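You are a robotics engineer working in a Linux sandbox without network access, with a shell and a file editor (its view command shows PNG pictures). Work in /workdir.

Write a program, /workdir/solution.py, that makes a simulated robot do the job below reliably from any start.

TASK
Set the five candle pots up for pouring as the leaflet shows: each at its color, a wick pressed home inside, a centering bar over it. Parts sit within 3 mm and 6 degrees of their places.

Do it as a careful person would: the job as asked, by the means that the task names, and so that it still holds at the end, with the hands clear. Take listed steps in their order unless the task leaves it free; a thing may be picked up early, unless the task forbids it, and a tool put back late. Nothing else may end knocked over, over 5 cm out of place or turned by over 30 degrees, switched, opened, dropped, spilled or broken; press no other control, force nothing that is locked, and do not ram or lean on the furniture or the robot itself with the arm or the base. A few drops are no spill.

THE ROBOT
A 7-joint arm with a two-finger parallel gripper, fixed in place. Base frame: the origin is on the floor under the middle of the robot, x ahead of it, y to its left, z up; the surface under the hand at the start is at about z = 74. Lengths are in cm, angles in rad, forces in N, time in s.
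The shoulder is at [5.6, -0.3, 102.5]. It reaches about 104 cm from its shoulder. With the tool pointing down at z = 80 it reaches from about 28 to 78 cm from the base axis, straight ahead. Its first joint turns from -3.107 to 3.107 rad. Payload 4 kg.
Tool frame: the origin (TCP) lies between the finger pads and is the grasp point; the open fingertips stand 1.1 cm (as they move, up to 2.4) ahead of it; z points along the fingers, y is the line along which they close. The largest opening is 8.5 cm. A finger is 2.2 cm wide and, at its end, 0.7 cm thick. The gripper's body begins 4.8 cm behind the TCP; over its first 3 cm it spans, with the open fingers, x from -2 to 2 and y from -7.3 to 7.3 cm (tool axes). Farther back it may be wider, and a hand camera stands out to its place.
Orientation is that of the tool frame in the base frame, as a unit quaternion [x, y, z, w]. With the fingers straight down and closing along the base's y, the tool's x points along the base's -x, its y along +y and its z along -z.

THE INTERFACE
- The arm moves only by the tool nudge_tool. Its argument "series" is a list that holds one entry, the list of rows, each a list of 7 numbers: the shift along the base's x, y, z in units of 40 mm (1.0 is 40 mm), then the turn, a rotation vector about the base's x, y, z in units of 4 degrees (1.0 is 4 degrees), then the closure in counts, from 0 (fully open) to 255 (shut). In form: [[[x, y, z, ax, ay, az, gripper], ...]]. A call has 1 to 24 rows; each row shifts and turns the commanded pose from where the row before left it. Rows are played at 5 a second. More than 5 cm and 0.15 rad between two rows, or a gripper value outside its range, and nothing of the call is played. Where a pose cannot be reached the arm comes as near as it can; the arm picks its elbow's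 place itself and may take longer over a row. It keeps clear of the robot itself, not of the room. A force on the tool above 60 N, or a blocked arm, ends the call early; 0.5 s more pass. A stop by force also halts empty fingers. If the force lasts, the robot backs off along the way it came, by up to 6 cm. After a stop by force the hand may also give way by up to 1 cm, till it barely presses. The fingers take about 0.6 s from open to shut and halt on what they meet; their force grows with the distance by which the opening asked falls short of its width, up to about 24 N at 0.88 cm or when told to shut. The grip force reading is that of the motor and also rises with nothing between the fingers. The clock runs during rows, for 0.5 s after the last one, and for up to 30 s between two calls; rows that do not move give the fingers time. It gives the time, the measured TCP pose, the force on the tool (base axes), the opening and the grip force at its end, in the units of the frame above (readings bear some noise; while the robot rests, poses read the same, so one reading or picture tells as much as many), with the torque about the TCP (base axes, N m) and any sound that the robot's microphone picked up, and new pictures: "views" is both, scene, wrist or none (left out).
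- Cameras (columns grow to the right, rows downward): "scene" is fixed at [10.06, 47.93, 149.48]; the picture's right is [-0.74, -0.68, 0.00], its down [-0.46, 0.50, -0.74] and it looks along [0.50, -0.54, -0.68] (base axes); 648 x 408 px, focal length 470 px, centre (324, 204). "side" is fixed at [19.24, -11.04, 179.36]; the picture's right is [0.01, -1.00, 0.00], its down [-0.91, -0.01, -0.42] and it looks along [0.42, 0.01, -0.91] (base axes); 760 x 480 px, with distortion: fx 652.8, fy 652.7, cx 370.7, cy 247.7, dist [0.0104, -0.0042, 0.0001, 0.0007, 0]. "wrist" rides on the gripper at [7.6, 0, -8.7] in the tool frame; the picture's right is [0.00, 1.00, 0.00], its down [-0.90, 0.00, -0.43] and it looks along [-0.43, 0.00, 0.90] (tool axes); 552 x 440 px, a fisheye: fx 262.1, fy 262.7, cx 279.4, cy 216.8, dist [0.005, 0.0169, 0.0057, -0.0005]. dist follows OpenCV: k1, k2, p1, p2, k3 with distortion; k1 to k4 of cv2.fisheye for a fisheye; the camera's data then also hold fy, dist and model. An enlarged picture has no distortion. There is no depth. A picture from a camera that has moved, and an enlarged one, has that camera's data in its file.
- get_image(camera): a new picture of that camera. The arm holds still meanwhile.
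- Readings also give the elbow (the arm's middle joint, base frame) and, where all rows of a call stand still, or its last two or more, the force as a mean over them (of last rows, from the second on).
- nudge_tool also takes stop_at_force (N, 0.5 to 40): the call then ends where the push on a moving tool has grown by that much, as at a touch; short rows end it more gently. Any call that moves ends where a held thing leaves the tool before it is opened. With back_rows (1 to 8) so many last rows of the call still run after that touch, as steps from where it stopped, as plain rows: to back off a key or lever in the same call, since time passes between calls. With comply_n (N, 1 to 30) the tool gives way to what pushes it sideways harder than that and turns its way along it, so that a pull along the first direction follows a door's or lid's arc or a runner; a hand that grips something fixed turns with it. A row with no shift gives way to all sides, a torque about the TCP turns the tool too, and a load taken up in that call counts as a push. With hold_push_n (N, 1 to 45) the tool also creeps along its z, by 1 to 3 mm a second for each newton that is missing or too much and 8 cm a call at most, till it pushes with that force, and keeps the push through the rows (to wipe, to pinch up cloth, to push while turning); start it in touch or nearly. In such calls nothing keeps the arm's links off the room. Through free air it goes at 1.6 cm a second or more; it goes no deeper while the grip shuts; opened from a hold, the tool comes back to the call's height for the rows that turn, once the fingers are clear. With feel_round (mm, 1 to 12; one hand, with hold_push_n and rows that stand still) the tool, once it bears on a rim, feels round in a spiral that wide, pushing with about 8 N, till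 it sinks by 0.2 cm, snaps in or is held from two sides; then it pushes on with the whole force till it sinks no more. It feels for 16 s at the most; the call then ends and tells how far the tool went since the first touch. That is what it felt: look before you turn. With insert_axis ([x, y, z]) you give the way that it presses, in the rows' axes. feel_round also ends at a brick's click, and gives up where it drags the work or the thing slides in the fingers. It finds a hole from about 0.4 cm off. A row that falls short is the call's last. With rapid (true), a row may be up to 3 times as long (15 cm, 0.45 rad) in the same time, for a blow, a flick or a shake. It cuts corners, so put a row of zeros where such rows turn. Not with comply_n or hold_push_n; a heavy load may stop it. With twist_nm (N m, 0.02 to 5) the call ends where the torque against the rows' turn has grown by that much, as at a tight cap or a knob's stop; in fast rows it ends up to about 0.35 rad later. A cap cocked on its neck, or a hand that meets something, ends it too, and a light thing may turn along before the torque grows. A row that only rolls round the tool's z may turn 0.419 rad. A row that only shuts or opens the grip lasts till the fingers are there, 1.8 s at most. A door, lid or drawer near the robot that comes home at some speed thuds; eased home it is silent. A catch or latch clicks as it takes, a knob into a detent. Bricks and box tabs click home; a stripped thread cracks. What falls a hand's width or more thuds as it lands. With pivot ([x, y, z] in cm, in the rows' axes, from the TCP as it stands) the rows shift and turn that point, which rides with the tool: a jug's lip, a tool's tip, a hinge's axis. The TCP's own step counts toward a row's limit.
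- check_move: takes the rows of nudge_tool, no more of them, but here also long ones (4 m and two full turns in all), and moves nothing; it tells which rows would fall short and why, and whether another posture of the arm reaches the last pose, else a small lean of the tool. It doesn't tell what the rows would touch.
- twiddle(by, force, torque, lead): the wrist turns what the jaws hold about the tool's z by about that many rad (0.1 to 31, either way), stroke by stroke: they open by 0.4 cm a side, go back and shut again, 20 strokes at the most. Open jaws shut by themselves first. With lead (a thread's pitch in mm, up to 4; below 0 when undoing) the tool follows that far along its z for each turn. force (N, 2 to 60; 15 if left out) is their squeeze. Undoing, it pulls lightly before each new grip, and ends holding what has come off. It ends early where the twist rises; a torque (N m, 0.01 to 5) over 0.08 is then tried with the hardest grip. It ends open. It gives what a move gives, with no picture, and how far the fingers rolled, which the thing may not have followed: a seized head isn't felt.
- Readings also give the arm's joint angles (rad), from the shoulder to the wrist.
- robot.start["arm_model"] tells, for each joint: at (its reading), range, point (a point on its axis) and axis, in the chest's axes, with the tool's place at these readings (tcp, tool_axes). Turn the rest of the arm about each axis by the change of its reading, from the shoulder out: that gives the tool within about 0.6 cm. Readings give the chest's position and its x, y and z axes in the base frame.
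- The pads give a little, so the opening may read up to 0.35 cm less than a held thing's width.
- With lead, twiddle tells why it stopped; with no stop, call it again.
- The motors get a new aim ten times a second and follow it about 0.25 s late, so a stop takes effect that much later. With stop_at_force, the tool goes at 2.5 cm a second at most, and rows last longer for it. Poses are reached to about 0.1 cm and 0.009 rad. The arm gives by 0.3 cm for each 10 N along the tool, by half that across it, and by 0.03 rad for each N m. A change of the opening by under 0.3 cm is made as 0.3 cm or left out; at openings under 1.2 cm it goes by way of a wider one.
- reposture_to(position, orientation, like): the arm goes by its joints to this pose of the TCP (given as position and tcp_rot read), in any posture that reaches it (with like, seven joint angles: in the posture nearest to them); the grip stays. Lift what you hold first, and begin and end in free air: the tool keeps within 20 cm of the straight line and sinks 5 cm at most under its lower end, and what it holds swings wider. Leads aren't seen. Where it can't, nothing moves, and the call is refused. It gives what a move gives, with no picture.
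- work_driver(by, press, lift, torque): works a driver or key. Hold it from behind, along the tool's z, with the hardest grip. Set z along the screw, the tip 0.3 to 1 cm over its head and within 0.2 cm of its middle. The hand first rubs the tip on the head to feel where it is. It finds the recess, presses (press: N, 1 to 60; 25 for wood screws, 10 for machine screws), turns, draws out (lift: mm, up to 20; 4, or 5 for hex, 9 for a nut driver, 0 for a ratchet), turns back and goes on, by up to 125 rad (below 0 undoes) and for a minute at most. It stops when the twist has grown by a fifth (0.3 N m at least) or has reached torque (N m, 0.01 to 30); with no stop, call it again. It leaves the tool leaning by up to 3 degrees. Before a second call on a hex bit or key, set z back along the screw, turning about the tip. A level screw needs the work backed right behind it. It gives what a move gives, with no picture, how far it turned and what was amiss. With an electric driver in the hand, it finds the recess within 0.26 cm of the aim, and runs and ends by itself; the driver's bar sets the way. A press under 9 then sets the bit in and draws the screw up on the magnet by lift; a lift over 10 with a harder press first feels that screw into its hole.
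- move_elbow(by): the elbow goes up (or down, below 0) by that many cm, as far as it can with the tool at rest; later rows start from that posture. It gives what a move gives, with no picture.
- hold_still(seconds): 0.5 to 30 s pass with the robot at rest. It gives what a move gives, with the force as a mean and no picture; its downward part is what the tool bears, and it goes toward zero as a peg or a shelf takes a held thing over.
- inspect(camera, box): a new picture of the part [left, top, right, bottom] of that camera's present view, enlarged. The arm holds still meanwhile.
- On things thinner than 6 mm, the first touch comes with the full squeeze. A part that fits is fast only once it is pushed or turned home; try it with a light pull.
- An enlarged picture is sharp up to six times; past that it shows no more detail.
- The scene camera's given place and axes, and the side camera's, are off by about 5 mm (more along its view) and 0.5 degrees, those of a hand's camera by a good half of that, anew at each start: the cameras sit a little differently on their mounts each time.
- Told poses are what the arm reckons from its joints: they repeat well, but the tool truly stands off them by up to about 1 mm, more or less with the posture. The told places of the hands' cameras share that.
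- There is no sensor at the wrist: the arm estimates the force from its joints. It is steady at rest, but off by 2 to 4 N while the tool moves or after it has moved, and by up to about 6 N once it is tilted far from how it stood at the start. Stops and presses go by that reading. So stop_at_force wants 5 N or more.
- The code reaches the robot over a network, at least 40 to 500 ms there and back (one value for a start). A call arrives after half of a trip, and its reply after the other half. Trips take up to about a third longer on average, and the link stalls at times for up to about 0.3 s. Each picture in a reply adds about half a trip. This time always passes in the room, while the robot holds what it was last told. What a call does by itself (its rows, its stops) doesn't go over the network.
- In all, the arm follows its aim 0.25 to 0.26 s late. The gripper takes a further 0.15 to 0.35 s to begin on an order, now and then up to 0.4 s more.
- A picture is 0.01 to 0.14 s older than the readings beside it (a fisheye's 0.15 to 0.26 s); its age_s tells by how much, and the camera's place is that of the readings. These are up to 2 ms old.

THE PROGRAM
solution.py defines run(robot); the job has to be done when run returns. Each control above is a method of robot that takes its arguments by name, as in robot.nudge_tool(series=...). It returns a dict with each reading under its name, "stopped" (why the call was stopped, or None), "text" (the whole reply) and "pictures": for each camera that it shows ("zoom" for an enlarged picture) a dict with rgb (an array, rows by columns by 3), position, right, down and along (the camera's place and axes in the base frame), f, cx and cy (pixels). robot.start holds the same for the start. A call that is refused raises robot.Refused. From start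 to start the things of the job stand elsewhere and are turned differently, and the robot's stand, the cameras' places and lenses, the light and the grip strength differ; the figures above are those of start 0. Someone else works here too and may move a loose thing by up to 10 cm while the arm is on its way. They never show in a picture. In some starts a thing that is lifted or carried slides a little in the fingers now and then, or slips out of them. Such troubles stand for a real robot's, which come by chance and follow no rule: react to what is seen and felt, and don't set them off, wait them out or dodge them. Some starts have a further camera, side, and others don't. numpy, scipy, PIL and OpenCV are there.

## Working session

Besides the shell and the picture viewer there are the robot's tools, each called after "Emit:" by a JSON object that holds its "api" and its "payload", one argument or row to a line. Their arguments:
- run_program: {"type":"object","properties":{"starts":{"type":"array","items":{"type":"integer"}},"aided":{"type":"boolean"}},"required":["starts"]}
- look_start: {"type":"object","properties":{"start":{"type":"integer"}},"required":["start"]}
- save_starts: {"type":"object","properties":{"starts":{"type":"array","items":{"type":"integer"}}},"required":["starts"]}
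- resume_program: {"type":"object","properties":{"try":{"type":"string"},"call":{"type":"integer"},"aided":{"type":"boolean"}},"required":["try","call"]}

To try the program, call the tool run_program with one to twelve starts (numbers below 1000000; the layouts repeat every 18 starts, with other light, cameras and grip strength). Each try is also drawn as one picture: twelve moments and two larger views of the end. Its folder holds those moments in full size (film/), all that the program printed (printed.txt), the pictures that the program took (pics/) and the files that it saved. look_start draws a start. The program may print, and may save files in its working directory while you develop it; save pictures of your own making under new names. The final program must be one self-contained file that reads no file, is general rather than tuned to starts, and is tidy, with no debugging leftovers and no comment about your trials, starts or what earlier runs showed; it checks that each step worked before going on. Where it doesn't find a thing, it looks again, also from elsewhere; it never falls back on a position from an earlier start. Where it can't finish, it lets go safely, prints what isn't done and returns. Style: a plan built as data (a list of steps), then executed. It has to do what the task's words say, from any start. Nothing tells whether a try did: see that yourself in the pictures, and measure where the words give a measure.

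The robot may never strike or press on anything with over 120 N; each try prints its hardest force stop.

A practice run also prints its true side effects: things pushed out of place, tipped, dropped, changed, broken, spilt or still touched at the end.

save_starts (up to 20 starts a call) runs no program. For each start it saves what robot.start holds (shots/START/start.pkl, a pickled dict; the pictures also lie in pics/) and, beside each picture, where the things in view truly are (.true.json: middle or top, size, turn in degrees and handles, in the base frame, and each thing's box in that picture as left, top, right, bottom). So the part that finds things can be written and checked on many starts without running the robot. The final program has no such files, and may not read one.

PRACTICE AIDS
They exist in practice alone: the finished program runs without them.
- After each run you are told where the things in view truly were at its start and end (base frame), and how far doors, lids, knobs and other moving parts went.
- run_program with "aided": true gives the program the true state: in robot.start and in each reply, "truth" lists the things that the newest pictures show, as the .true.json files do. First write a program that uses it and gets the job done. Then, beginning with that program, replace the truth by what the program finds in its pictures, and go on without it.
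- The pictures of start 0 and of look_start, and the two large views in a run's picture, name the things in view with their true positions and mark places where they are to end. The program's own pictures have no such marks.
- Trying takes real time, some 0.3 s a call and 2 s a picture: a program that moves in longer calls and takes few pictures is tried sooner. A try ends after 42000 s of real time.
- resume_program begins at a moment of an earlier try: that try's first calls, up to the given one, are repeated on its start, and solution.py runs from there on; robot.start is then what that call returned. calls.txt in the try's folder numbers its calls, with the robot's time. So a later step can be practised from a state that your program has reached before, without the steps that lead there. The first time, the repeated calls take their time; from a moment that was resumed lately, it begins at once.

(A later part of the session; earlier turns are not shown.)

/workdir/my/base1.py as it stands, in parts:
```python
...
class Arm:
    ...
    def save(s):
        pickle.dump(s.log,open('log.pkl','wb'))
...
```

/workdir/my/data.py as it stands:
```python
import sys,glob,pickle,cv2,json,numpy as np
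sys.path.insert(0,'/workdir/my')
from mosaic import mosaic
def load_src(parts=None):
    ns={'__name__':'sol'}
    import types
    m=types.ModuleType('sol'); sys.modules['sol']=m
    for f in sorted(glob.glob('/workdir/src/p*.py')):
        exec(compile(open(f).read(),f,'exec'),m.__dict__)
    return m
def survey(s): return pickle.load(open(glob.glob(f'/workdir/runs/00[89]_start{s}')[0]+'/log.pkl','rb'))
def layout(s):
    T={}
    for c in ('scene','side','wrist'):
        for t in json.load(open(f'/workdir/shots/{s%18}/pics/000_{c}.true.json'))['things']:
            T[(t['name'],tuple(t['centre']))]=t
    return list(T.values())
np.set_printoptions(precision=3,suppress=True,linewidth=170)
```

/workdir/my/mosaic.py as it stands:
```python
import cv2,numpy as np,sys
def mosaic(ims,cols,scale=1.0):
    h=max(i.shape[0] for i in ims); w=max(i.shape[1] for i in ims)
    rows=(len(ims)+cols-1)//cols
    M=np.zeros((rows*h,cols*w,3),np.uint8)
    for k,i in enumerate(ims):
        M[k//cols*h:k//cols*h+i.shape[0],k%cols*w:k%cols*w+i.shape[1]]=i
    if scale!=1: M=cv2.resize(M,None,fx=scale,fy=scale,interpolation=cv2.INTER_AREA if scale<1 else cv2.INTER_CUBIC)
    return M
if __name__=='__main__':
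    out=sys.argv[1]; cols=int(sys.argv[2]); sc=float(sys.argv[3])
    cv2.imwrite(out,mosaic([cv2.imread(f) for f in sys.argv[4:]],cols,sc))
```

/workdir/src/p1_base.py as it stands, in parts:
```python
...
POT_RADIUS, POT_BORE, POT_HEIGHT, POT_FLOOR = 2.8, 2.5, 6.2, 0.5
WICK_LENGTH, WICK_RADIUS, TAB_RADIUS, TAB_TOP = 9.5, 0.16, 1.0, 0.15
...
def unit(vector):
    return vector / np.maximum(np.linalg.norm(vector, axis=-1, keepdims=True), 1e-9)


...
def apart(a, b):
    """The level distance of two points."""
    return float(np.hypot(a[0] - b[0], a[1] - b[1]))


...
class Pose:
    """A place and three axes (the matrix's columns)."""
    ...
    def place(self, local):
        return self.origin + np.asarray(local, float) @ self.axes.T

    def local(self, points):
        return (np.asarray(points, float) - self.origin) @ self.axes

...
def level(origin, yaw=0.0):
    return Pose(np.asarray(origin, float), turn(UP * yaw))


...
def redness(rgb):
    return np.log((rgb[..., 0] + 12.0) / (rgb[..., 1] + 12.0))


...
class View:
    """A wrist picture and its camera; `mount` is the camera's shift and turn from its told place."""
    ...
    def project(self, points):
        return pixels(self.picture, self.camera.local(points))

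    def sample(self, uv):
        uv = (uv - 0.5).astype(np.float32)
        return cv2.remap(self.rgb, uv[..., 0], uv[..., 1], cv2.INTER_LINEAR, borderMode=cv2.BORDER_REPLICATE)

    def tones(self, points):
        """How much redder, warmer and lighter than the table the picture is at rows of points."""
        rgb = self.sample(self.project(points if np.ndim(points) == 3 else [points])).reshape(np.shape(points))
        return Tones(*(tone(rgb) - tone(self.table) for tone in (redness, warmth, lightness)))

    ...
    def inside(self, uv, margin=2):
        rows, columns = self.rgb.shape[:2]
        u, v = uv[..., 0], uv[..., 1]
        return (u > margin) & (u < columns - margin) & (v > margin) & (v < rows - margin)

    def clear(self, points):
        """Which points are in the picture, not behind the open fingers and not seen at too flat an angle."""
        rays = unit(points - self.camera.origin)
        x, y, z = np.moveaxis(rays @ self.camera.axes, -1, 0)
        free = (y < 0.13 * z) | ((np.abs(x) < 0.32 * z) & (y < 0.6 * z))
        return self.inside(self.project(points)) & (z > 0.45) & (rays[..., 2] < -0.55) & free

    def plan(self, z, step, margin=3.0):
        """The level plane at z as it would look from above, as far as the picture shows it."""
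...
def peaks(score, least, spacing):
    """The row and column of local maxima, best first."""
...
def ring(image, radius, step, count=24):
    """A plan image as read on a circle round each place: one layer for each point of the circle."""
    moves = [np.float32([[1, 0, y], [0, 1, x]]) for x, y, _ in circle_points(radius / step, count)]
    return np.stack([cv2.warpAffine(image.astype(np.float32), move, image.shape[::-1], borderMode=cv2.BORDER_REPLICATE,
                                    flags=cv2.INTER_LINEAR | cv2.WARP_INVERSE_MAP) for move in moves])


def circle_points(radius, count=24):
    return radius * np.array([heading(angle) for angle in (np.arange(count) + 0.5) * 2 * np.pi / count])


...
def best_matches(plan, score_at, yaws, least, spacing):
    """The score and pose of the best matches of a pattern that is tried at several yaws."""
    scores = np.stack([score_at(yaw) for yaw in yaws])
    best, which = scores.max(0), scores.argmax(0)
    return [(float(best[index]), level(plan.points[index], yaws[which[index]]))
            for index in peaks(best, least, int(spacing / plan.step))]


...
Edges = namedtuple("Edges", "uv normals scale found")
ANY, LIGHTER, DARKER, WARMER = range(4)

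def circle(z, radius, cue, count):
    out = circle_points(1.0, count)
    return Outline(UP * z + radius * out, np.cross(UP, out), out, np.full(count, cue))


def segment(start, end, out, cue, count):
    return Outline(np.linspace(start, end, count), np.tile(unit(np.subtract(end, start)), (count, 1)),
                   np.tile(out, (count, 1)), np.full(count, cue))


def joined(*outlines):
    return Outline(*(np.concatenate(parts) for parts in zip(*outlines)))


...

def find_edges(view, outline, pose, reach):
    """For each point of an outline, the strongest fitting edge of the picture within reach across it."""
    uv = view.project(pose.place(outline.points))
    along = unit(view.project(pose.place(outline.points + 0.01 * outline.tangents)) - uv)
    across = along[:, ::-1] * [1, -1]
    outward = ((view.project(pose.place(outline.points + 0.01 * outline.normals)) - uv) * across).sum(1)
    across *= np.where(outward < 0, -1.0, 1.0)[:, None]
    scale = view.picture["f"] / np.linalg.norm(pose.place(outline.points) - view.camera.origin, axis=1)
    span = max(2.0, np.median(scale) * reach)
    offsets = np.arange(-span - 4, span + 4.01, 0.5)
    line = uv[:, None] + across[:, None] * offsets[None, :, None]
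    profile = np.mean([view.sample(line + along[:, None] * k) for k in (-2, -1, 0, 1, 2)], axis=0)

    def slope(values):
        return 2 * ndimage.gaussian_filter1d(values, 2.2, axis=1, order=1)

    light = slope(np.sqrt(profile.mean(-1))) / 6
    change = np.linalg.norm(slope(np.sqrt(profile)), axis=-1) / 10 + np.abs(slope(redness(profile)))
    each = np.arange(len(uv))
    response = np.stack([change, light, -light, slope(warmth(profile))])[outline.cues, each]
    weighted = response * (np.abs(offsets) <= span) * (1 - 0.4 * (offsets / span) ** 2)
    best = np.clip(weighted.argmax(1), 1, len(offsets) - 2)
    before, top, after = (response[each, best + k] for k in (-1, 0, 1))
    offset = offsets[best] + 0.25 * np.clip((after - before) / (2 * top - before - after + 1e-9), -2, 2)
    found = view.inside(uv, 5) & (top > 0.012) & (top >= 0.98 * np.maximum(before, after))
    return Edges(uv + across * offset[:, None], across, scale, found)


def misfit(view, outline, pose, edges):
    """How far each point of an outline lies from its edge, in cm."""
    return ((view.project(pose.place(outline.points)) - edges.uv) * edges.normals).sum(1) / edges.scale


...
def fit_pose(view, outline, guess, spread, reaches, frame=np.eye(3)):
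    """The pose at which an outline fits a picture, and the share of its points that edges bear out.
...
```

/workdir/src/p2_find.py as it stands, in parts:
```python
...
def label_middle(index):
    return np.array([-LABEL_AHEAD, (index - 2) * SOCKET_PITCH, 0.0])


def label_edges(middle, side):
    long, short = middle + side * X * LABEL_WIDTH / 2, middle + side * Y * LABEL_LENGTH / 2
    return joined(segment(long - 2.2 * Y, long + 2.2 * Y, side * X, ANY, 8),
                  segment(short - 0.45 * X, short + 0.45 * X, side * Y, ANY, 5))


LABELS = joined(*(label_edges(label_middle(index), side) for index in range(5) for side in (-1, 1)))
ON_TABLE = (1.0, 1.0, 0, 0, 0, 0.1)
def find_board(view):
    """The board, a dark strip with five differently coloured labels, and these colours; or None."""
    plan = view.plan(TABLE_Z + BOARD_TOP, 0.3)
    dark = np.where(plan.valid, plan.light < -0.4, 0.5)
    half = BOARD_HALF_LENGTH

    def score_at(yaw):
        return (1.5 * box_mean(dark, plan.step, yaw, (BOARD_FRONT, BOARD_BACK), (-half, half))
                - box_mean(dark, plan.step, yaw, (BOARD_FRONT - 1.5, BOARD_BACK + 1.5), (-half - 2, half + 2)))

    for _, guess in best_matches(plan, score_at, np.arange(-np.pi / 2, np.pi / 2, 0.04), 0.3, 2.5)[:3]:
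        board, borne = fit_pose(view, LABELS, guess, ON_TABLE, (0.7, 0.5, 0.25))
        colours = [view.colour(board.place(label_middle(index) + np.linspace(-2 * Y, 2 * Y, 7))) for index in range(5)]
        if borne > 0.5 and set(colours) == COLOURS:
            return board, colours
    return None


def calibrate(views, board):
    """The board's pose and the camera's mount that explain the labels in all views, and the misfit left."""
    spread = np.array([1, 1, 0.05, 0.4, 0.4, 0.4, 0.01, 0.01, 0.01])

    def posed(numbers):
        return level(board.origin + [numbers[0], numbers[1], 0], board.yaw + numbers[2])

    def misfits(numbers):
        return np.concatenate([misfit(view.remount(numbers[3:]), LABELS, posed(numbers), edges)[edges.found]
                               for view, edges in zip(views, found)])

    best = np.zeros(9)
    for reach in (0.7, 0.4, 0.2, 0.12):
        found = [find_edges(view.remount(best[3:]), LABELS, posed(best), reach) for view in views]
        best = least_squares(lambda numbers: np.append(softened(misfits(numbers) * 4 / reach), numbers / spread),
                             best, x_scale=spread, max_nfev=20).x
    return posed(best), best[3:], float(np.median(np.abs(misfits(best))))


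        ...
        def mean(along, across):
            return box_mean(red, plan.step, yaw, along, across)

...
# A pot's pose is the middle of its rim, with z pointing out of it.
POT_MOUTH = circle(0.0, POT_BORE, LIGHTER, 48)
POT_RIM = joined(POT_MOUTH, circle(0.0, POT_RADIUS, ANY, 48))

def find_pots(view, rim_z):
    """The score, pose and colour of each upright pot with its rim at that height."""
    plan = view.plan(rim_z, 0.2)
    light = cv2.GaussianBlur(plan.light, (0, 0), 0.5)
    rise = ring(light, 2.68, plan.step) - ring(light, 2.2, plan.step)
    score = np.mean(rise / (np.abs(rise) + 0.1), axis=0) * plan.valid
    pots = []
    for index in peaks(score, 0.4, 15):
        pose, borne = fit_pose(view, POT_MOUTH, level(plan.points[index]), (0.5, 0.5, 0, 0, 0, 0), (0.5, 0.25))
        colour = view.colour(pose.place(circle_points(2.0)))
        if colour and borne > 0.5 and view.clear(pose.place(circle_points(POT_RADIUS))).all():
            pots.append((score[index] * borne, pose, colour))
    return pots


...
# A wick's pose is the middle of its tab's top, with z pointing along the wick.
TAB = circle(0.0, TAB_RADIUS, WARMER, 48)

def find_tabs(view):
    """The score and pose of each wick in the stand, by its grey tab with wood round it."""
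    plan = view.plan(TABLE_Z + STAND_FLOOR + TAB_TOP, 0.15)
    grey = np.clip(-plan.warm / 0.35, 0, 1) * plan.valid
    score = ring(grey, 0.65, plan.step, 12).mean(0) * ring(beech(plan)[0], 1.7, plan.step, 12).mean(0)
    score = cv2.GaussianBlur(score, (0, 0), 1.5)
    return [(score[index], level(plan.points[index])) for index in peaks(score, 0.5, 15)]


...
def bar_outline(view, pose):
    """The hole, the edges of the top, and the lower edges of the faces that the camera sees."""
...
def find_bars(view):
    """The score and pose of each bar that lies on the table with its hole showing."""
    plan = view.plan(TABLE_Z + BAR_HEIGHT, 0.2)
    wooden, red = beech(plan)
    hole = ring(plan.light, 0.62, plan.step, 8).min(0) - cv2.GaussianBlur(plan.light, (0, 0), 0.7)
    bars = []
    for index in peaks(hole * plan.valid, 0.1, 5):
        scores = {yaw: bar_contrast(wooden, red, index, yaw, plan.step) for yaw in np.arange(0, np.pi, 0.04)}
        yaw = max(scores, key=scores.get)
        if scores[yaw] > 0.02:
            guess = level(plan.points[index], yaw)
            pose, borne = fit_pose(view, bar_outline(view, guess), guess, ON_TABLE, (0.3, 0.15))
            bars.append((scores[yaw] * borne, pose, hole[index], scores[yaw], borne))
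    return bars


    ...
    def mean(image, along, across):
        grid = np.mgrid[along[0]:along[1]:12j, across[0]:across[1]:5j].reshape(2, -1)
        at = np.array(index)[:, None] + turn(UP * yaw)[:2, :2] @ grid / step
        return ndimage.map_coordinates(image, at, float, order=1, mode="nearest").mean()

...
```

View /workdir/my/a.png

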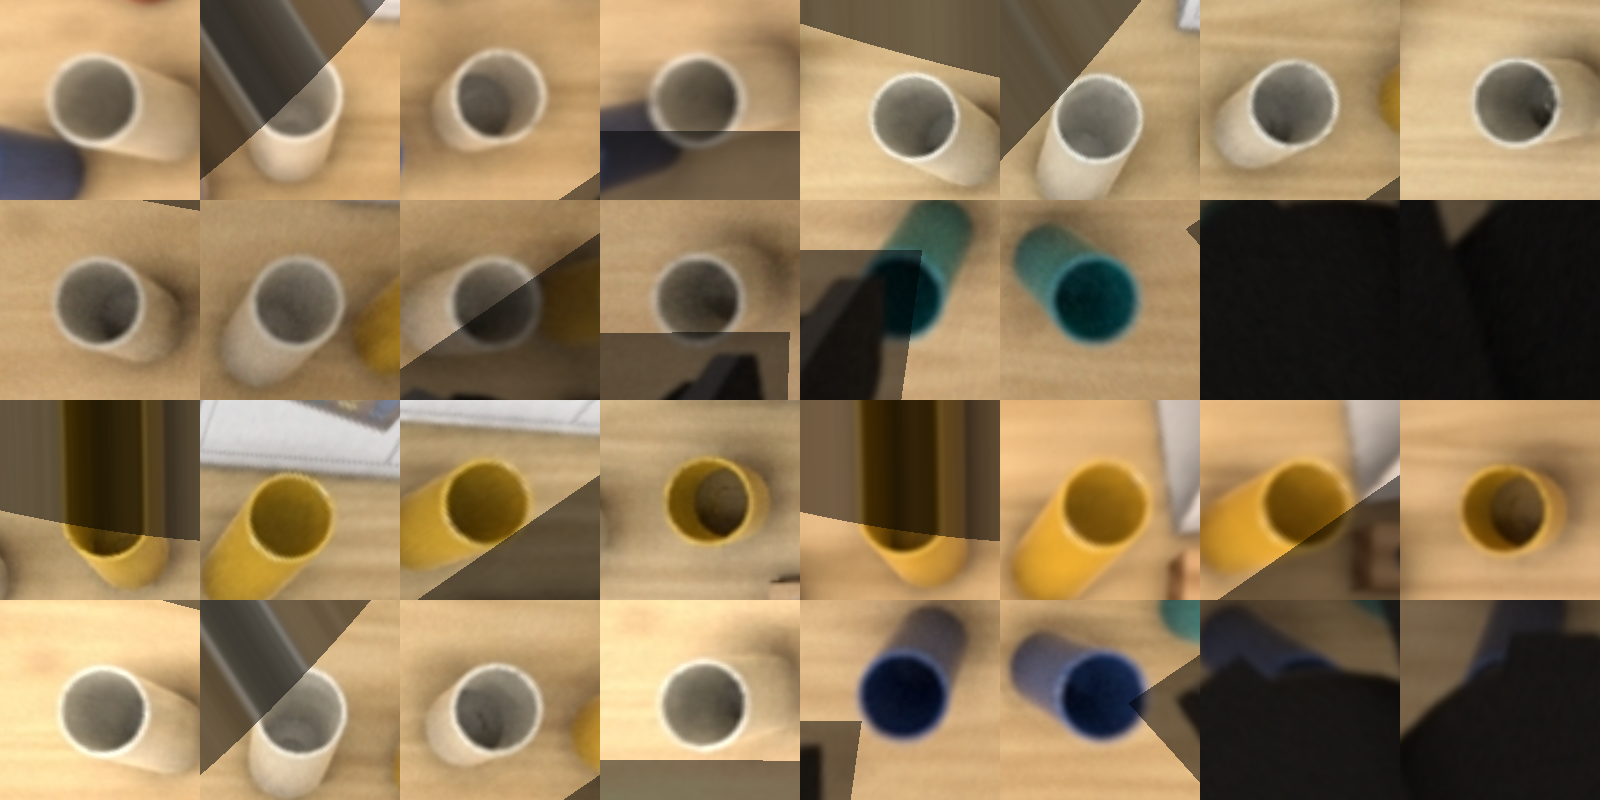

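```bash
cd /workdir && python - <<'E'
s=open('src/p2_find.py').read()
s=s.replace('''    for _, guess in best_matches(plan, score_at, np.arange(-np.pi / 2, np.pi / 2, 0.04), 0.3, 2.5)[:3]:
        board, borne = fit_pose(view, LABELS, guess, ON_TABLE, (0.7, 0.5, 0.25))
        colours = [view.colour(board.place(label_middle(index) + np.linspace(-2 * Y, 2 * Y, 7))) for index in range(5)]
        if borne > 0.5 and set(colours) == COLOURS:''','''    for _, guess in best_matches(plan, score_at, np.arange(-np.pi / 2, np.pi / 2, 0.04), 0.3, 2.5)[:3]:
        board, _ = fit_pose(view, LABELS, guess, ON_TABLE, (0.7, 0.5))
        colours = [view.colour(board.place(label_middle(index) + np.linspace(-2 * Y, 2 * Y, 7))) for index in range(5)]
        if set(colours) == COLOURS:''')
s=s.replace('''    rise = ring(light, 2.68, plan.step) - ring(light, 2.2, plan.step)''','''    rise = ring(light, 2.62, plan.step) - ring(light, 2.1, plan.step)''')
s=s.replace('''    for index in peaks(score, 0.4, 15):
        pose, borne = fit_pose(view, POT_MOUTH, level(plan.points[index]), (0.5, 0.5, 0, 0, 0, 0), (0.5, 0.25))
        colour = view.colour(pose.place(circle_points(2.0)))
        if colour and borne > 0.5 and view.clear(pose.place(circle_points(POT_RADIUS))).all():
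            pots.append((score[index] * borne, pose, colour))''','''    for index in peaks(score, 0.5, 15):
        pose = level(plan.points[index])
        rim = pose.place(circle_points(2.6))
        colour = view.colour(pose.place(circle_points(2.0)))
        if colour and view.clear(rim).all() and (colour != "cream" or view.colour(rim) == "cream"):
            pots.append((score[index], pose, colour, np.median(view.tones(rim).light)))''')
open('src/p2_find.py','w').write(s)
E
python my/t_parts.py pot > my/o1.txt 2>&1 & python my/t_parts.py tab | cut -c1-190 > my/o2.txt 2>&1; wait; cat my/o1.txt; head -6 my/o2.txt
```

```text
18 1s  | red 3 0.912 e0.9 | cre 2 0.846 e0.9 | tea 2 0.919 e0.7 | yel 2 0.860 e1.0 | blu 3 0.927 e0.7  FP 6 [(5, 0.866, 68, 10, 'yellow', -0.1), (0, 0.609, 74, 24, 'red', -0.38)]
19 1s  | red 2 0.911 e0.6 | cre 3 0.852 e0.6 | tea 3 0.913 e0.5 | yel 4 0.894 e0.4 | blu 2 0.910 e0.7  FP 3 [(3, 0.582, 97, 11, 'cream', 0.28), (3, 0.527, 96, 4, 'cream', 0.21)]
20 0s  | red 2 0.899 e0.2 | cre 3 0.854 e0.3 | tea 2 0.904 e0.1 | yel 3 0.879 e0.0 | blu 3 0.917 e0.2  FP 4 [(3, 0.594, 81, 28, 'red', -0.43), (2, 0.523, 81, 9, 'cream', 0.14)]
21 1s  | red 3 0.896 e0.3 | cre 3 0.831 e0.2 | tea 1 0.869 e0.3 | yel 3 0.841 e0.3 | blu 1 0.911 e0.3  FP 5 [(5, 0.64, 66, 14, 'red', -0.38), (4, 0.569, 103, -24, 'cream', 0.09)]
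22 1s  | red 2 0.904 e0.4 | cre 3 0.864 e0.4 | tea 3 0.905 e0.4 | yel 2 0.880 e0.4 | blu 3 0.911 e0.4  FP 4 [(0, 0.592, 67, 30, 'red', -0.49), (2, 0.577, 88, 6, 'cream', 0.12)]
23 1s  | red 2 0.890 e0.3 | cre 2 0.817 e0.4 | tea 1 0.875 e0.2 | yel 2 0.859 e0.4 | blu 2 0.892 e0.4  FP 4 [(0, 0.625, 65, 32, 'cream', -0.43), (1, 0.62, 82, 4, 'cream', -0.03)]
24 1s  | red 2 0.907 e0.7 | cre 2 0.842 e0.6 | tea 2 0.897 e0.6 | yel 2 0.871 e0.6 | blu 3 0.916 e0.9  FP 5 [(0, 0.562, 74, 21, 'red', -0.42), (4, 0.552, 102, -22, 'cream', 0.11)]
25 1s  | red 2 0.899 e0.2 | cre 2 0.835 e0.4 | tea 2 0.914 e0.2 | yel 3 0.874 e0.4 | blu 2 0.902 e0.4  FP 5 [(3, 0.613, 76, 35, 'red', -0.43), (3, 0.609, 98, -2, 'cream', 0.27)]
26 1s  | red 1 0.887 e0.6 | cre 4 0.855 e0.9 | tea 3 0.912 e1.0 | yel 2 0.866 e0.5 | blu 2 0.903 e0.6  FP 6 [(3, 0.905, 79, 36, 'red', -0.32), (5, 0.858, 75, 8, 'yellow', -0.07)]
27 0s  | red 2 0.900 e0.3 | cre 2 0.827 e0.6 | tea 3 0.910 e0.5 | yel 3 0.887 e0.3 | blu 3 0.909 e0.5  FP 4 [(0, 0.614, 55, 39, 'cream', -0.42), (0, 0.608, 52, 31, 'cream', -0.4)]
28 0s  | red 2 0.905 e0.4 | cre 4 0.860 e0.3 | tea 2 0.900 e0.2 | yel 3 0.855 e0.2 | blu 3 0.903 e0.3  FP 4 [(4, 0.554, 98, -23, 'cream', 0.02), (4, 0.518, 83, -10, 'cream', 0.3)]
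29 0s  | red 2 0.889 e0.8 | cre 4 0.844 e0.9 | tea 2 0.914 e0.7 | yel 3 0.852 e0.6 | blu 3 0.899 e0.8  FP 6 [(4, 0.584, 101, -34, 'cream', 0.03), (0, 0.574, 67, 32, 'red', -0.53)]
30 1s  | red 3 0.897 e0.2 | cre 2 0.835 e0.2 | tea 1 0.890 e0.3 | yel 4 0.843 e0.2 | blu 3 0.908 e0.1  FP 6 [(0, 0.663, 58, 28, 'red', -0.46), (5, 0.599, 82, -9, 'cream', 0.23)]
31 0s  | red 2 0.907 e0.4 | cre 2 0.835 e0.3 | tea 3 0.901 e0.3 | yel 4 0.884 e0.2 | blu 3 0.925 e0.3  FP 5 [(3, 0.661, 74, 32, 'red', -0.48), (3, 0.575, 103, 0, 'cream', 0.16)]
32 1s  | red 2 0.906 e0.4 | cre 3 0.862 e0.1 | tea 3 0.913 e0.3 | yel 3 0.885 e0.1 | blu 1 0.843 e0.3  FP 6 [(0, 0.61, 63, 31, 'red', -0.59), (3, 0.599, 99, 8, 'cream', 0.29)]
33 1s  | red 2 0.896 e0.4 | cre 2 0.842 e0.2 | tea 2 0.907 e0.3 | yel 4 0.866 e0.5 | blu 3 0.912 e0.5  FP 5 [(3, 0.597, 85, 28, 'red', -0.42), (4, 0.539, 87, -6, 'cream', 0.33)]
34 1s  | red 2 0.894 e1.1 | cre 2 0.849 e0.6 | tea 2 0.912 e0.8 | yel 3 0.868 e1.1 | blu 3 0.919 e0.8  FP 1 [(4, 0.553, 97, -30, 'cream', 0.0)]
35 0s  | red 2 0.898 e0.5 | cre 3 0.850 e0.4 | tea 3 0.916 e0.3 | yel 3 0.890 e0.3 | blu 2 0.909 e0.3  FP 4 [(3, 0.585, 81, 36, 'red', -0.44), (5, 0.535, 67, 8, 'yellow', -0.19)]
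18 1s  | tab 2 0.918 e0.3 | tab 2 0.904 e0.2 | tab 2 0.873 e0.4 | tab 4 0.859 e0.4 | tab 4 0.779 e0.5  FP 8 [(5, 0.622, 54, -5), (0, 0.59, 54, -10)]
19 1s  | tab 2 0.902 e0.2 | tab 2 0.901 e0.2 | tab 2 0.922 e0.3 | tab 2 0.902 e0.2 | tab 3 0.860 e0.3  FP 6 [(5, 0.61, 55, 10), (0, 0.535, 55, -7)]
20 1s  | tab 2 0.928 e0.1 | tab 2 0.928 e0.2 | tab 3 0.913 e0.3 | tab 3 0.897 e0.4 | tab 3 0.714 e0.7  FP 7 [(5, 0.621, 55, -4), (0, 0.567, 55, -10)]
21 1s  | tab 2 0.939 e0.3 | tab 2 0.893 e0.2 | tab 4 0.868 e0.4 | tab 4 0.783 e0.4 | tab 4 0.834 e0.2  FP 7 [(0, 0.619, 55, -15), (5, 0.584, 55, -14)]
22 1s  | tab 2 0.929 e0.4 | tab 2 0.936 e0.4 | tab 2 0.916 e0.4 | tab 3 0.885 e0.3 | tab 4 0.847 e0.5  FP 6 [(5, 0.633, 55, 0), (5, 0.556, 55, 5)]
23 1s  | tab 2 0.943 e0.2 | tab 2 0.940 e0.2 | tab 2 0.927 e0.1 | tab 3 0.912 e0.2 | tab 3 0.803 e0.4  FP 7 [(5, 0.61, 55, 0), (5, 0.549, 55, -4)]
```

```bash
cd /workdir && python - <<'E'
s=open('src/p2_find.py').read()
s=s.replace("peaks(score, 0.5, 15):\n        pose = level","peaks(score, 0.72, 15):\n        pose = level")
s=s.replace("pots.append((score[index], pose, colour, np.median(view.tones(rim).light)))","pots.append((score[index], pose, colour))")
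s=s.replace("for index in peaks(score, 0.5, 15)]","for index in peaks(score, 0.68, 15)]")
s=s.replace("bars.append((scores[yaw] * borne, pose, hole[index], scores[yaw], borne))","bars.append((scores[yaw] * borne, pose))")
open('src/p2_find.py','w').write(s)
E
cat >> my/data.py <<'E'
def overlay(m,v,items,scale=1.0,tag=''):
    im=cv2.resize(v.rgb[...,::-1].astype(np.uint8),None,fx=scale,fy=scale,interpolation=cv2.INTER_CUBIC)
    for o,p in items:
        e=m.find_edges(v,o,p,0.06); ok=e.found&(abs(m.misfit(v,o,p,e))<np.maximum(0.04,1/e.scale))
        for (a,b),k in zip(v.project(p.place(o.points))*scale,ok):
            if abs(a)<9999 and abs(b)<9999: cv2.circle(im,(int((a-.5)*16),int((b-.5)*16)),18,(0,255,0) if k else (255,0,255),-1,cv2.LINE_AA,4)
    cv2.putText(im,tag,(5,22),0,0.6,(0,0,255),2)
    return im
E
cat > my/t_fine.py <<'E'
import sys,time; sys.path.insert(0,'my')
from data import *
from scipy.spatial.transform import Rotation as Rot
m=load_src()
L=pickle.load(open('runs/005_start0/log.pkl','rb')); L6=pickle.load(open('runs/006_start0/log.pkl','rb'))
b,c=m.find_board(m.View(L[0]['pic'],np.zeros(6)))
for sel in ([0,12,15,3],[1,4,13,16],[1,2,4,5,13,14,16,17],[1,4,7,10,13,16,19]):
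    t=time.time(); B,mount,r=m.calibrate([m.View(L[i]['pic'],np.zeros(6)) for i in sel],b); print(B.origin,B.yaw,mount[:3],np.degrees(mount[3:]),r,time.time()-t)
np.save('my/mount0.npy',mount)
ims=[]
for i in range(21,26):
    e=L[i]; v=m.View(e['pic'],mount); t=[t for t in e['truth'] if t['name']==e['tag']][0]
    f=m.find_pots(v,80.2); g=f[0][1]
    p,bo=m.fit_pose(v,m.POT_MOUTH,g,(.5,.5,0,0,0,0),(0.3,))
    p,bo=m.fit_pose(v,m.POT_RIM,p,(.5,.5,0,0,0,0),(0.1,0.06)); 
    q,bo2=m.fit_pose(v,m.POT_RIM,p,(.5,.5,.5,0,0,0),(0.1,0.06)); 
    ed=m.find_edges(v,m.POT_RIM,p,0.08); r=m.misfit(v,m.POT_RIM,p,ed)
    print(e['tag'],f[0][2],round(f[0][0],2),p.origin-t['centre'],bo,q.origin-t['centre'],bo2,'radii',2.5-np.median(r[:48]),2.8-np.median(r[48:]))
    if i in(22,24): ims.append(overlay(m,v,[(m.POT_RIM,p)],1.3))
for i in (30,31):
    e=L[i]; v=m.View(e['pic'],mount); f=m.find_bars(v); g=f[0][1]; o=m.bar_outline(v,g)
    p,bo=m.fit_pose(v,o,g,m.ON_TABLE,(0.15,0.08)); t=min(e['truth'],key=lambda t:m.apart(t['centre'],p.origin))
    print(len(f),f[0][0],p.origin-t['centre'],np.degrees(p.yaw)-t['yaw'],bo)
ims.append(overlay(m,v,[(o,p)],1.3))
for i in (27,28):
    e=L[i]; v=m.View(e['pic'],mount); f=m.find_tabs(v)
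    for sc,g in f:
        p,bo=m.fit_pose(v,m.TAB,g,(.5,.5,0,0,0,0),(0.3,0.1,0.06)); t=min(e['truth'],key=lambda t:m.apart(t['centre'],p.origin)+('tabbed' not in t['name']))
        ed=m.find_edges(v,m.TAB,p,0.08); r=m.misfit(v,m.TAB,p,ed)
        print('tab',round(sc,2),p.origin-t['centre'],bo,1-np.median(r))
ims.append(overlay(m,v,[(m.TAB,p)],1.3))
def tool(e): return m.Pose(np.array(e['read']['position']),Rot.from_quat(e['read']['tcp_rot']).as_matrix())
for i in (7,8,9):
    e=L6[i]; v=m.View(e['pic'],mount); T=tool(e); g=m.level(T.origin+[0,0,-9.05])
    p,bo=m.fit_pose(v,m.TAB,g,(.5,.5,0,0,0,0),(0.3,0.1,0.06)); q,bo=m.fit_pose(v,m.TAB,p,(.5,.5,.5,0,0,0),(0.1,0.06)); print('held tab',T.local(p.origin),T.local(q.origin),bo)
    if i==8: ims.append(overlay(m,v,[(m.TAB,p)],1.3))
for i in (20,21):
    e=L6[i]; v=m.View(e['pic'],mount); T=tool(e); g=m.level(T.origin+[0,0,-1.15],T.yaw); o=m.bar_outline(v,g)
    p,bo=m.fit_pose(v,o,g,(.5,.1,.5,0,0.1,0.02),(0.3,0.1,0.06),T.axes); print('held bar',T.local(p.origin),np.degrees(p.lean),bo)
ims.append(overlay(m,v,[(o,p)],1.3))
cv2.imwrite('my/a.png',mosaic(ims,3))
E
python my/t_fine.py
```

```text
[59.613 -7.758 76.05 ] 0.002853562873832871 [-0.117 -0.241  0.028] [-0.125 -0.032 -0.227] 0.02323367306272574 0.1323699951171875
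[59.592 -7.756 76.05 ] -0.000539814804428218 [-0.102 -0.233  0.005] [-0.055 -0.154 -0.043] 0.014825124386950387 0.09267759323120117
[59.593 -7.755 76.05 ] -0.0016338952878400814 [-0.092 -0.214  0.007] [-0.023 -0.181  0.014] 0.013394882178304724 0.15317511558532715
[59.909 -8.134 76.05 ] 0.0019313229930582043 [ 0.227 -0.104  0.152] [-0.283 -0.042 -0.16 ] 0.022333947802836204 0.18522095680236816
red candle pot red 0.87 [-0.127 -0.188  3.1  ] 0.5104166666666666 [-0.072 -0.211  2.767] 1.0 radii 2.48051239101914 2.7601065490494268
cream candle pot cream 0.83 [-0.103 -0.206  3.1  ] 0.8854166666666666 [-0.141 -0.211  2.994] 0.9479166666666666 radii 2.483309936301333 2.7925599255145857
teal candle pot teal 0.81 [ 0.005 -0.307  3.1  ] 0.5729166666666666 [-0.108 -0.329  2.899] 0.8854166666666666 radii 2.5106345033872977 2.7662380448204487
yellow candle pot yellow 0.79 [-0.161 -0.119  3.1  ] 0.6145833333333334 [-0.235 -0.152  2.958] 0.7291666666666666 radii 2.4996731786741107 2.767737830359419
blue candle pot blue 0.78 [-0.14  -0.495  3.1  ] 0.3229166666666667 [-0.209 -0.516  2.99 ] 0.34375 radii 2.503754435293949 2.781701251713501
1 0.03919709651951605 [-0.368  0.025  0.7  ] -179.7917020058075 0.925
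1 0.04787785216089753 [-0.327  0.292  0.7  ] -179.7431882545899 0.9625
tab 0.86 [-0.358 -0.123 -4.55 ] 0.625 1.0077961212320172
tab 0.86 [-0.382 -0.066 -4.55 ] 0.375 0.9955063112893612
tab 0.86 [-0.267 -0.16  -4.55 ] 0.5208333333333334 0.9975227894706837
tab 0.85 [-0.375 -0.105 -4.55 ] 0.6666666666666666 0.9987086879025766
held tab [-0.208  0.24   9.051] [-0.081  0.248  8.731] 0.9583333333333334
held tab [-0.231  0.235  9.051] [-0.193  0.234  8.966] 0.9583333333333334
held tab [-0.053 -0.315  9.049] [-0.064 -0.321  9.075] 0.1875
held bar [0.209 0.231 0.641] 0.46677347565065197 0.4875
held bar [0.307 0.15  0.688] 0.1518988237149459 0.475
```

View /workdir/my/a.png

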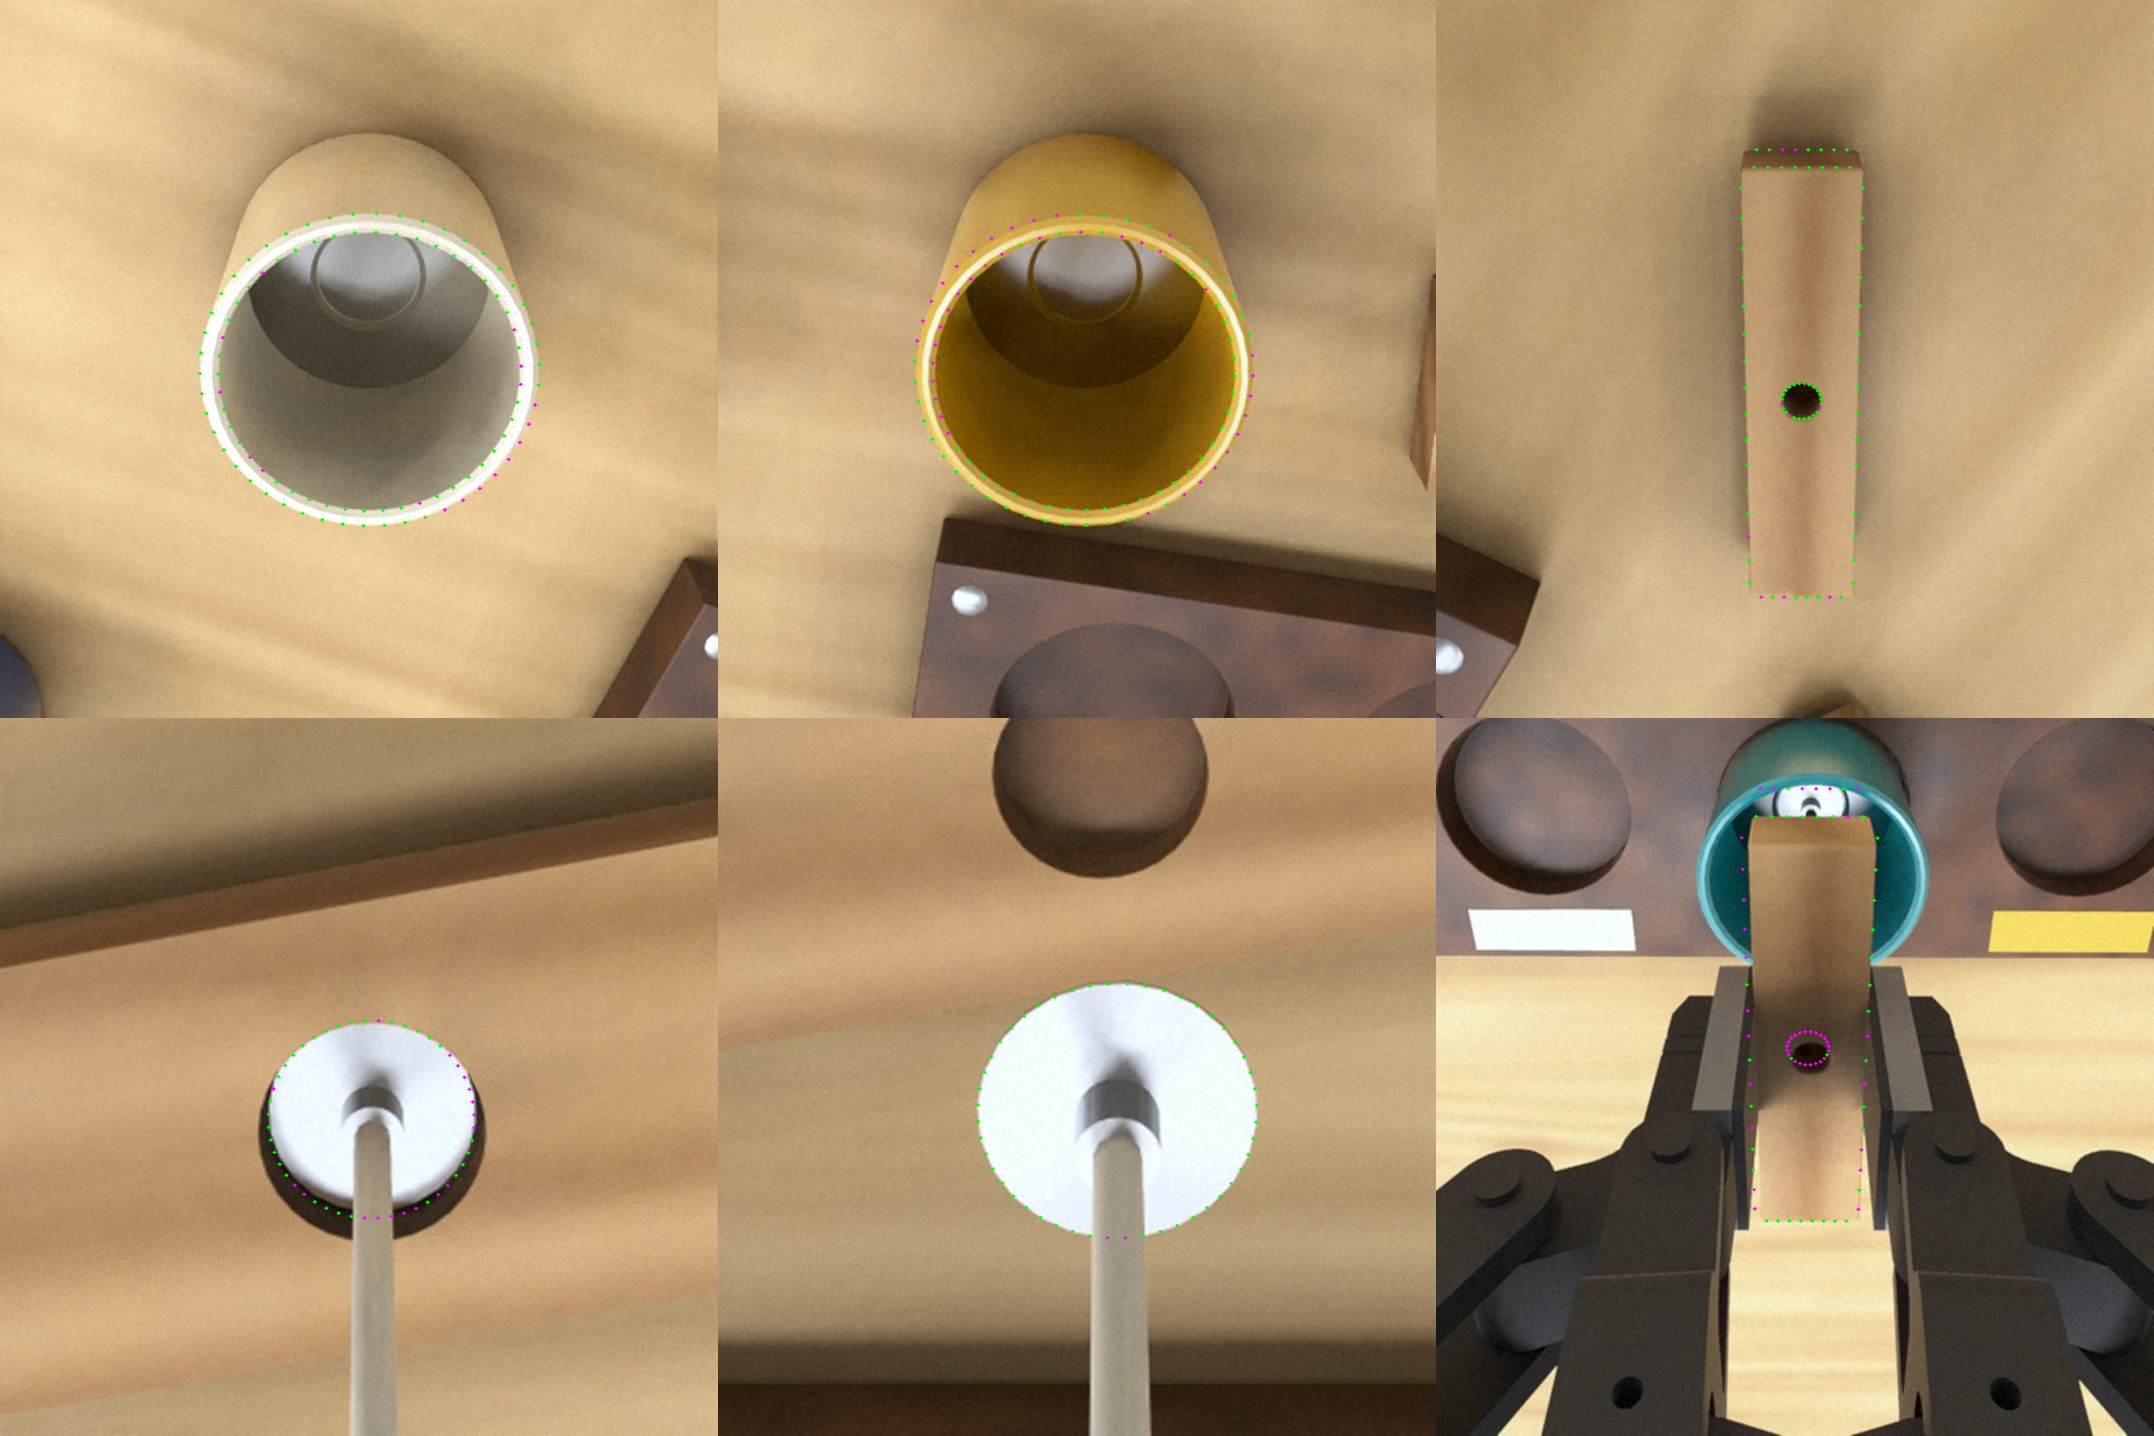

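```bash
cd /workdir && python - <<'E'
s=open('src/p2_find.py').read()
s=s.replace("side * X, ANY, 8),\n                  segment(short - 0.45 * X, short + 0.45 * X, side * Y, ANY, 5))","side * X, DARKER, 8),\n                  segment(short - 0.45 * X, short + 0.45 * X, side * Y, DARKER, 5))")
s=s.replace("for reach in (0.7, 0.4, 0.2, 0.12):","for reach in (1.2, 0.7, 0.4, 0.2, 0.12):")
s=s.replace("TAB = circle(0.0, TAB_RADIUS, WARMER, 48)","TAB = circle(0.0, TAB_RADIUS, ANY, 48)")
open('src/p2_find.py','w').write(s)
s=open('src/p1_base.py').read()
s=s.replace("light = slope(np.sqrt(profile.mean(-1))) / 6","light = slope(np.sqrt(profile.max(-1))) / 6")
open('src/p1_base.py','w').write(s)
E
python my/t_fine.py
```

```text
[59.633 -7.763 76.05 ] -0.004605936744382477 [-0.08  -0.187  0.055] [-0.013 -0.155  0.125] 0.030950344324108328 0.15835809707641602
[59.596 -7.756 76.05 ] -0.0015911091026812318 [-0.075 -0.195  0.044] [ 0.023 -0.205 -0.003] 0.016113250936939428 0.09534573554992676
[59.595 -7.754 76.05 ] -0.0022035313286350444 [-0.09  -0.175  0.038] [ 0.053 -0.187  0.04 ] 0.014725278051708512 0.19562268257141113
[59.598 -7.756 76.05 ] 0.002507262156018708 [-0.142 -0.258  0.047] [-0.075 -0.05  -0.206] 0.017808331954121424 0.15932512283325195
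red candle pot red 0.87 [-0.023  0.244  3.1  ] 0.5625 [0.007 0.225 2.884] 1.0 radii 2.493066575854515 2.775810373692388
cream candle pot cream 0.83 [-0.002  0.226  3.1  ] 0.8125 [-0.043  0.224  2.979] 0.9375 radii 2.48115519498766 2.7910906509638673
teal candle pot teal 0.8 [-0.062  0.214  3.1  ] 0.4166666666666667 [-0.056  0.22   3.083] 0.3645833333333333 radii 2.5134808482116 2.757610259229312
yellow candle pot yellow 0.84 [0.013 0.288 3.1  ] 0.6041666666666666 [-0.062  0.256  2.936] 0.7395833333333334 radii 2.476297440748375 2.769810292862796
blue candle pot blue 0.78 [-0.137 -0.064  3.1  ] 0.34375 [-0.189 -0.073  3.013] 0.3333333333333333 radii 2.4993676805457112 2.7900278011126725
1 0.038185654748575465 [0.023 0.237 0.7  ] -179.75395073606285 0.9125
1 0.04481348740143099 [0.117 0.276 0.7  ] -179.71476832990524 0.9625
tab 0.86 [-0.048  0.263 -4.55 ] 0.6875 0.9924282571034913
tab 0.86 [-0.031  0.302 -4.55 ] 0.4375 0.9699568019544139
tab 0.85 [ 0.024  0.245 -4.55 ] 0.6458333333333334 0.9913943724305379
tab 0.85 [-0.033  0.262 -4.55 ] 0.7083333333333334 0.9971020063540493
held tab [ 0.021 -0.121  9.05 ] [ 0.095 -0.122  8.878] 0.9583333333333334
held tab [ 0.015 -0.136  9.05 ] [ 0.008 -0.136  9.066] 0.9583333333333334
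held tab [ 0.042 -0.104  9.05 ] [ 0.13  -0.103  8.844] 0.9583333333333334
held bar [-0.165 -0.095  1.097] 0.19741559069954567 0.8
held bar [-0.101 -0.161  1.209] 0.25939049115297286 0.85
```

```bash
cd /workdir && python - <<'E'
s=open('src/p1_base.py').read()
a=s.index('def find_edges('); b=s.index('def misfit(')
s=s[:a]+'''def edge_strengths(profiles, cues):
    """How well each spot on lines across an outline shows the edge that the line's cue names."""
    def slope(values):
        return 2 * ndimage.gaussian_filter1d(values, 2.2, axis=1, order=1)

    light = slope(np.sqrt(profiles.max(-1))) / 6
    change = np.linalg.norm(slope(np.sqrt(profiles)), axis=-1) / 10 + np.abs(slope(redness(profiles)))
    return np.stack([change, light, -light])[cues, np.arange(len(cues))]


def find_edges(view, outline, pose, reach):
    """For each point of an outline, its edge in the picture; the whole may lie up to `reach` off."""
    uv = view.project(pose.place(outline.points))
    along = unit(view.project(pose.place(outline.points + 0.01 * outline.tangents)) - uv)
    across = along[:, ::-1] * [1, -1]
    outward = ((view.project(pose.place(outline.points + 0.01 * outline.normals)) - uv) * across).sum(1)
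    across *= np.where(outward < 0, -1.0, 1.0)[:, None]
    scale = view.picture["f"] / np.linalg.norm(pose.place(outline.points) - view.camera.origin, axis=1)
    span = max(2.0, np.median(scale) * reach)
    offsets = np.arange(-1.5 * span - 4, 1.5 * span + 4.01, 0.5)
    lines = uv[:, None] + across[:, None] * offsets[None, :, None]
    strength = edge_strengths(np.mean([view.sample(lines + along[:, None] * k) for k in range(-2, 3)], 0), outline.cues)
    seen, each = view.inside(uv, 5), np.arange(len(uv))

    shifts = np.mgrid[-1:1:41j, -1:1:41j].reshape(2, -1) * span
    spots = np.rint((across @ shifts - offsets[0]) * 2).astype(int)
    votes = np.tanh(ndimage.maximum_filter1d(strength, int(span / 4) | 1, axis=1) / 0.05) * seen[:, None]
    expected = across @ shifts[:, np.take_along_axis(votes, spots, 1).sum(0).argmax()]

    nearness = np.exp(-0.5 * ((offsets - expected[:, None]) / max(1.5, 0.4 * span)) ** 2)
    best = np.clip((strength * nearness).argmax(1), 1, len(offsets) - 2)
    for _ in range(4):
        best = np.clip(best + np.argmax([strength[each, best + k] for k in (-1, 0, 1)], 0) - 1, 1, len(offsets) - 2)
    before, top, after = (strength[each, best + k] for k in (-1, 0, 1))
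    offset = offsets[best] + 0.25 * np.clip((after - before) / (2 * top - before - after + 1e-9), -2, 2)
    return Edges(uv + across * offset[:, None], across, scale, seen & (top > 0.012))


'''+s[b:]
s=s.replace("ANY, LIGHTER, DARKER, WARMER = range(4)","ANY, LIGHTER, DARKER = range(3)")
open('src/p1_base.py','w').write(s)
s=open('src/p2_find.py').read()
s=s.replace('''POT_MOUTH = circle(0.0, POT_BORE, LIGHTER, 48)
POT_RIM = joined(POT_MOUTH, circle(0.0, POT_RADIUS, ANY, 48))''','''POT_RIM = joined(circle(-0.08, POT_BORE, ANY, 48), circle(-0.08, POT_RADIUS, ANY, 48))''')
open('src/p2_find.py','w').write(s)
s=open('my/t_fine.py').read()
s=s.replace("    p,bo=m.fit_pose(v,m.POT_MOUTH,g,(.5,.5,0,0,0,0),(0.3,))\n","").replace("m.POT_RIM,p,(.5,.5,0,0,0,0),(0.1,0.06))","m.POT_RIM,g,(.5,.5,0,0,0,0),(0.6,0.15,0.06))")
s=s.replace("(22,24)","(23,25)")
s+='''
for e in L6[4:6]+L6[19:20]+L6[23:]: print([(t['name'],t['centre']) for t in e['truth'] if m.apart(t['centre'],B.origin)<2])
'''
open('my/t_fine.py','w').write(s)
E
python my/t_fine.py
```

```text
[59.633 -7.762 76.05 ] -0.004194687851984291 [-0.102 -0.182  0.048] [-0.012 -0.117  0.124] 0.03373029566164115 0.17124080657958984
[59.595 -7.755 76.05 ] -0.0018502497863830403 [-0.088 -0.194  0.041] [ 0.023 -0.186  0.018] 0.01658611649165989 0.11086177825927734
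[59.595 -7.754 76.05 ] -0.002305555349830346 [-0.1   -0.172  0.036] [ 0.057 -0.172  0.05 ] 0.015179516650712176 0.23937129974365234
[59.597 -7.757 76.05 ] 0.0024694461728378414 [-0.141 -0.257  0.046] [-0.074 -0.051 -0.209] 0.018461704264886476 0.1848280429840088
red candle pot red 0.87 [-0.013  0.229  3.1  ] 1.0 [0.007 0.225 2.949] 1.0 radii 2.480247103430471 2.7834729206682733
cream candle pot cream 0.83 [-0.028  0.229  3.1  ] 0.96875 [-0.044  0.223  3.057] 0.96875 radii 2.490439468553885 2.7990731323738234
teal candle pot teal 0.8 [0.006 0.122 3.1  ] 0.9479166666666666 [-0.048  0.112  2.953] 0.9895833333333334 radii 2.4818840862367555 2.7781920335341512
yellow candle pot yellow 0.84 [-0.033  0.258  3.1  ] 0.9479166666666666 [-0.06   0.256  3.018] 0.9166666666666666 radii 2.48524379442914 2.7994786353752046
blue candle pot blue 0.78 [0.027 0.171 3.1  ] 0.9791666666666666 [-0.032  0.146  2.966] 0.9895833333333334 radii 2.4819567739198045 2.7806018972404547
1 0.03917135527393881 [0.023 0.237 0.7  ] -179.7532065610532 0.975
1 0.04542079511650005 [0.118 0.274 0.7  ] -179.7644989548066 0.9625
tab 0.86 [-0.052  0.263 -4.55 ] 0.7916666666666666 0.9926799262095859
tab 0.86 [-0.003  0.283 -4.55 ] 0.6041666666666666 0.9854814187646191
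tab 0.85 [ 0.02   0.242 -4.55 ] 0.6875 0.9922687678185511
tab 0.85 [-0.11   0.262 -4.55 ] 0.875 0.9893099133589245
held tab [ 0.019 -0.121  9.05 ] [ 0.095 -0.121  8.877] 0.9583333333333334
held tab [ 0.014 -0.136  9.05 ] [ 0.007 -0.136  9.064] 0.9583333333333334
held tab [ 0.042 -0.102  9.05 ] [ 0.129 -0.103  8.843] 0.9583333333333334
held bar [-0.162 -0.094  1.095] 0.13845656504474724 0.9125
held bar [-0.1   -0.162  1.206] 0.2605303308246671 0.9875
[('teal candle pot', [59.6, -7.9, 77.9])]
[('teal candle pot', [59.6, -7.9, 77.9])]
[('teal candle pot', [59.5, -7.9, 77.9]), ('tabbed wick', [59.5, -7.9, 80.1])]
[('centering bar', [59.6, -7.8, 81.4]), ('teal candle pot', [59.6, -7.9, 77.9]), ('tabbed wick', [59.6, -7.9, 80.1])]
```

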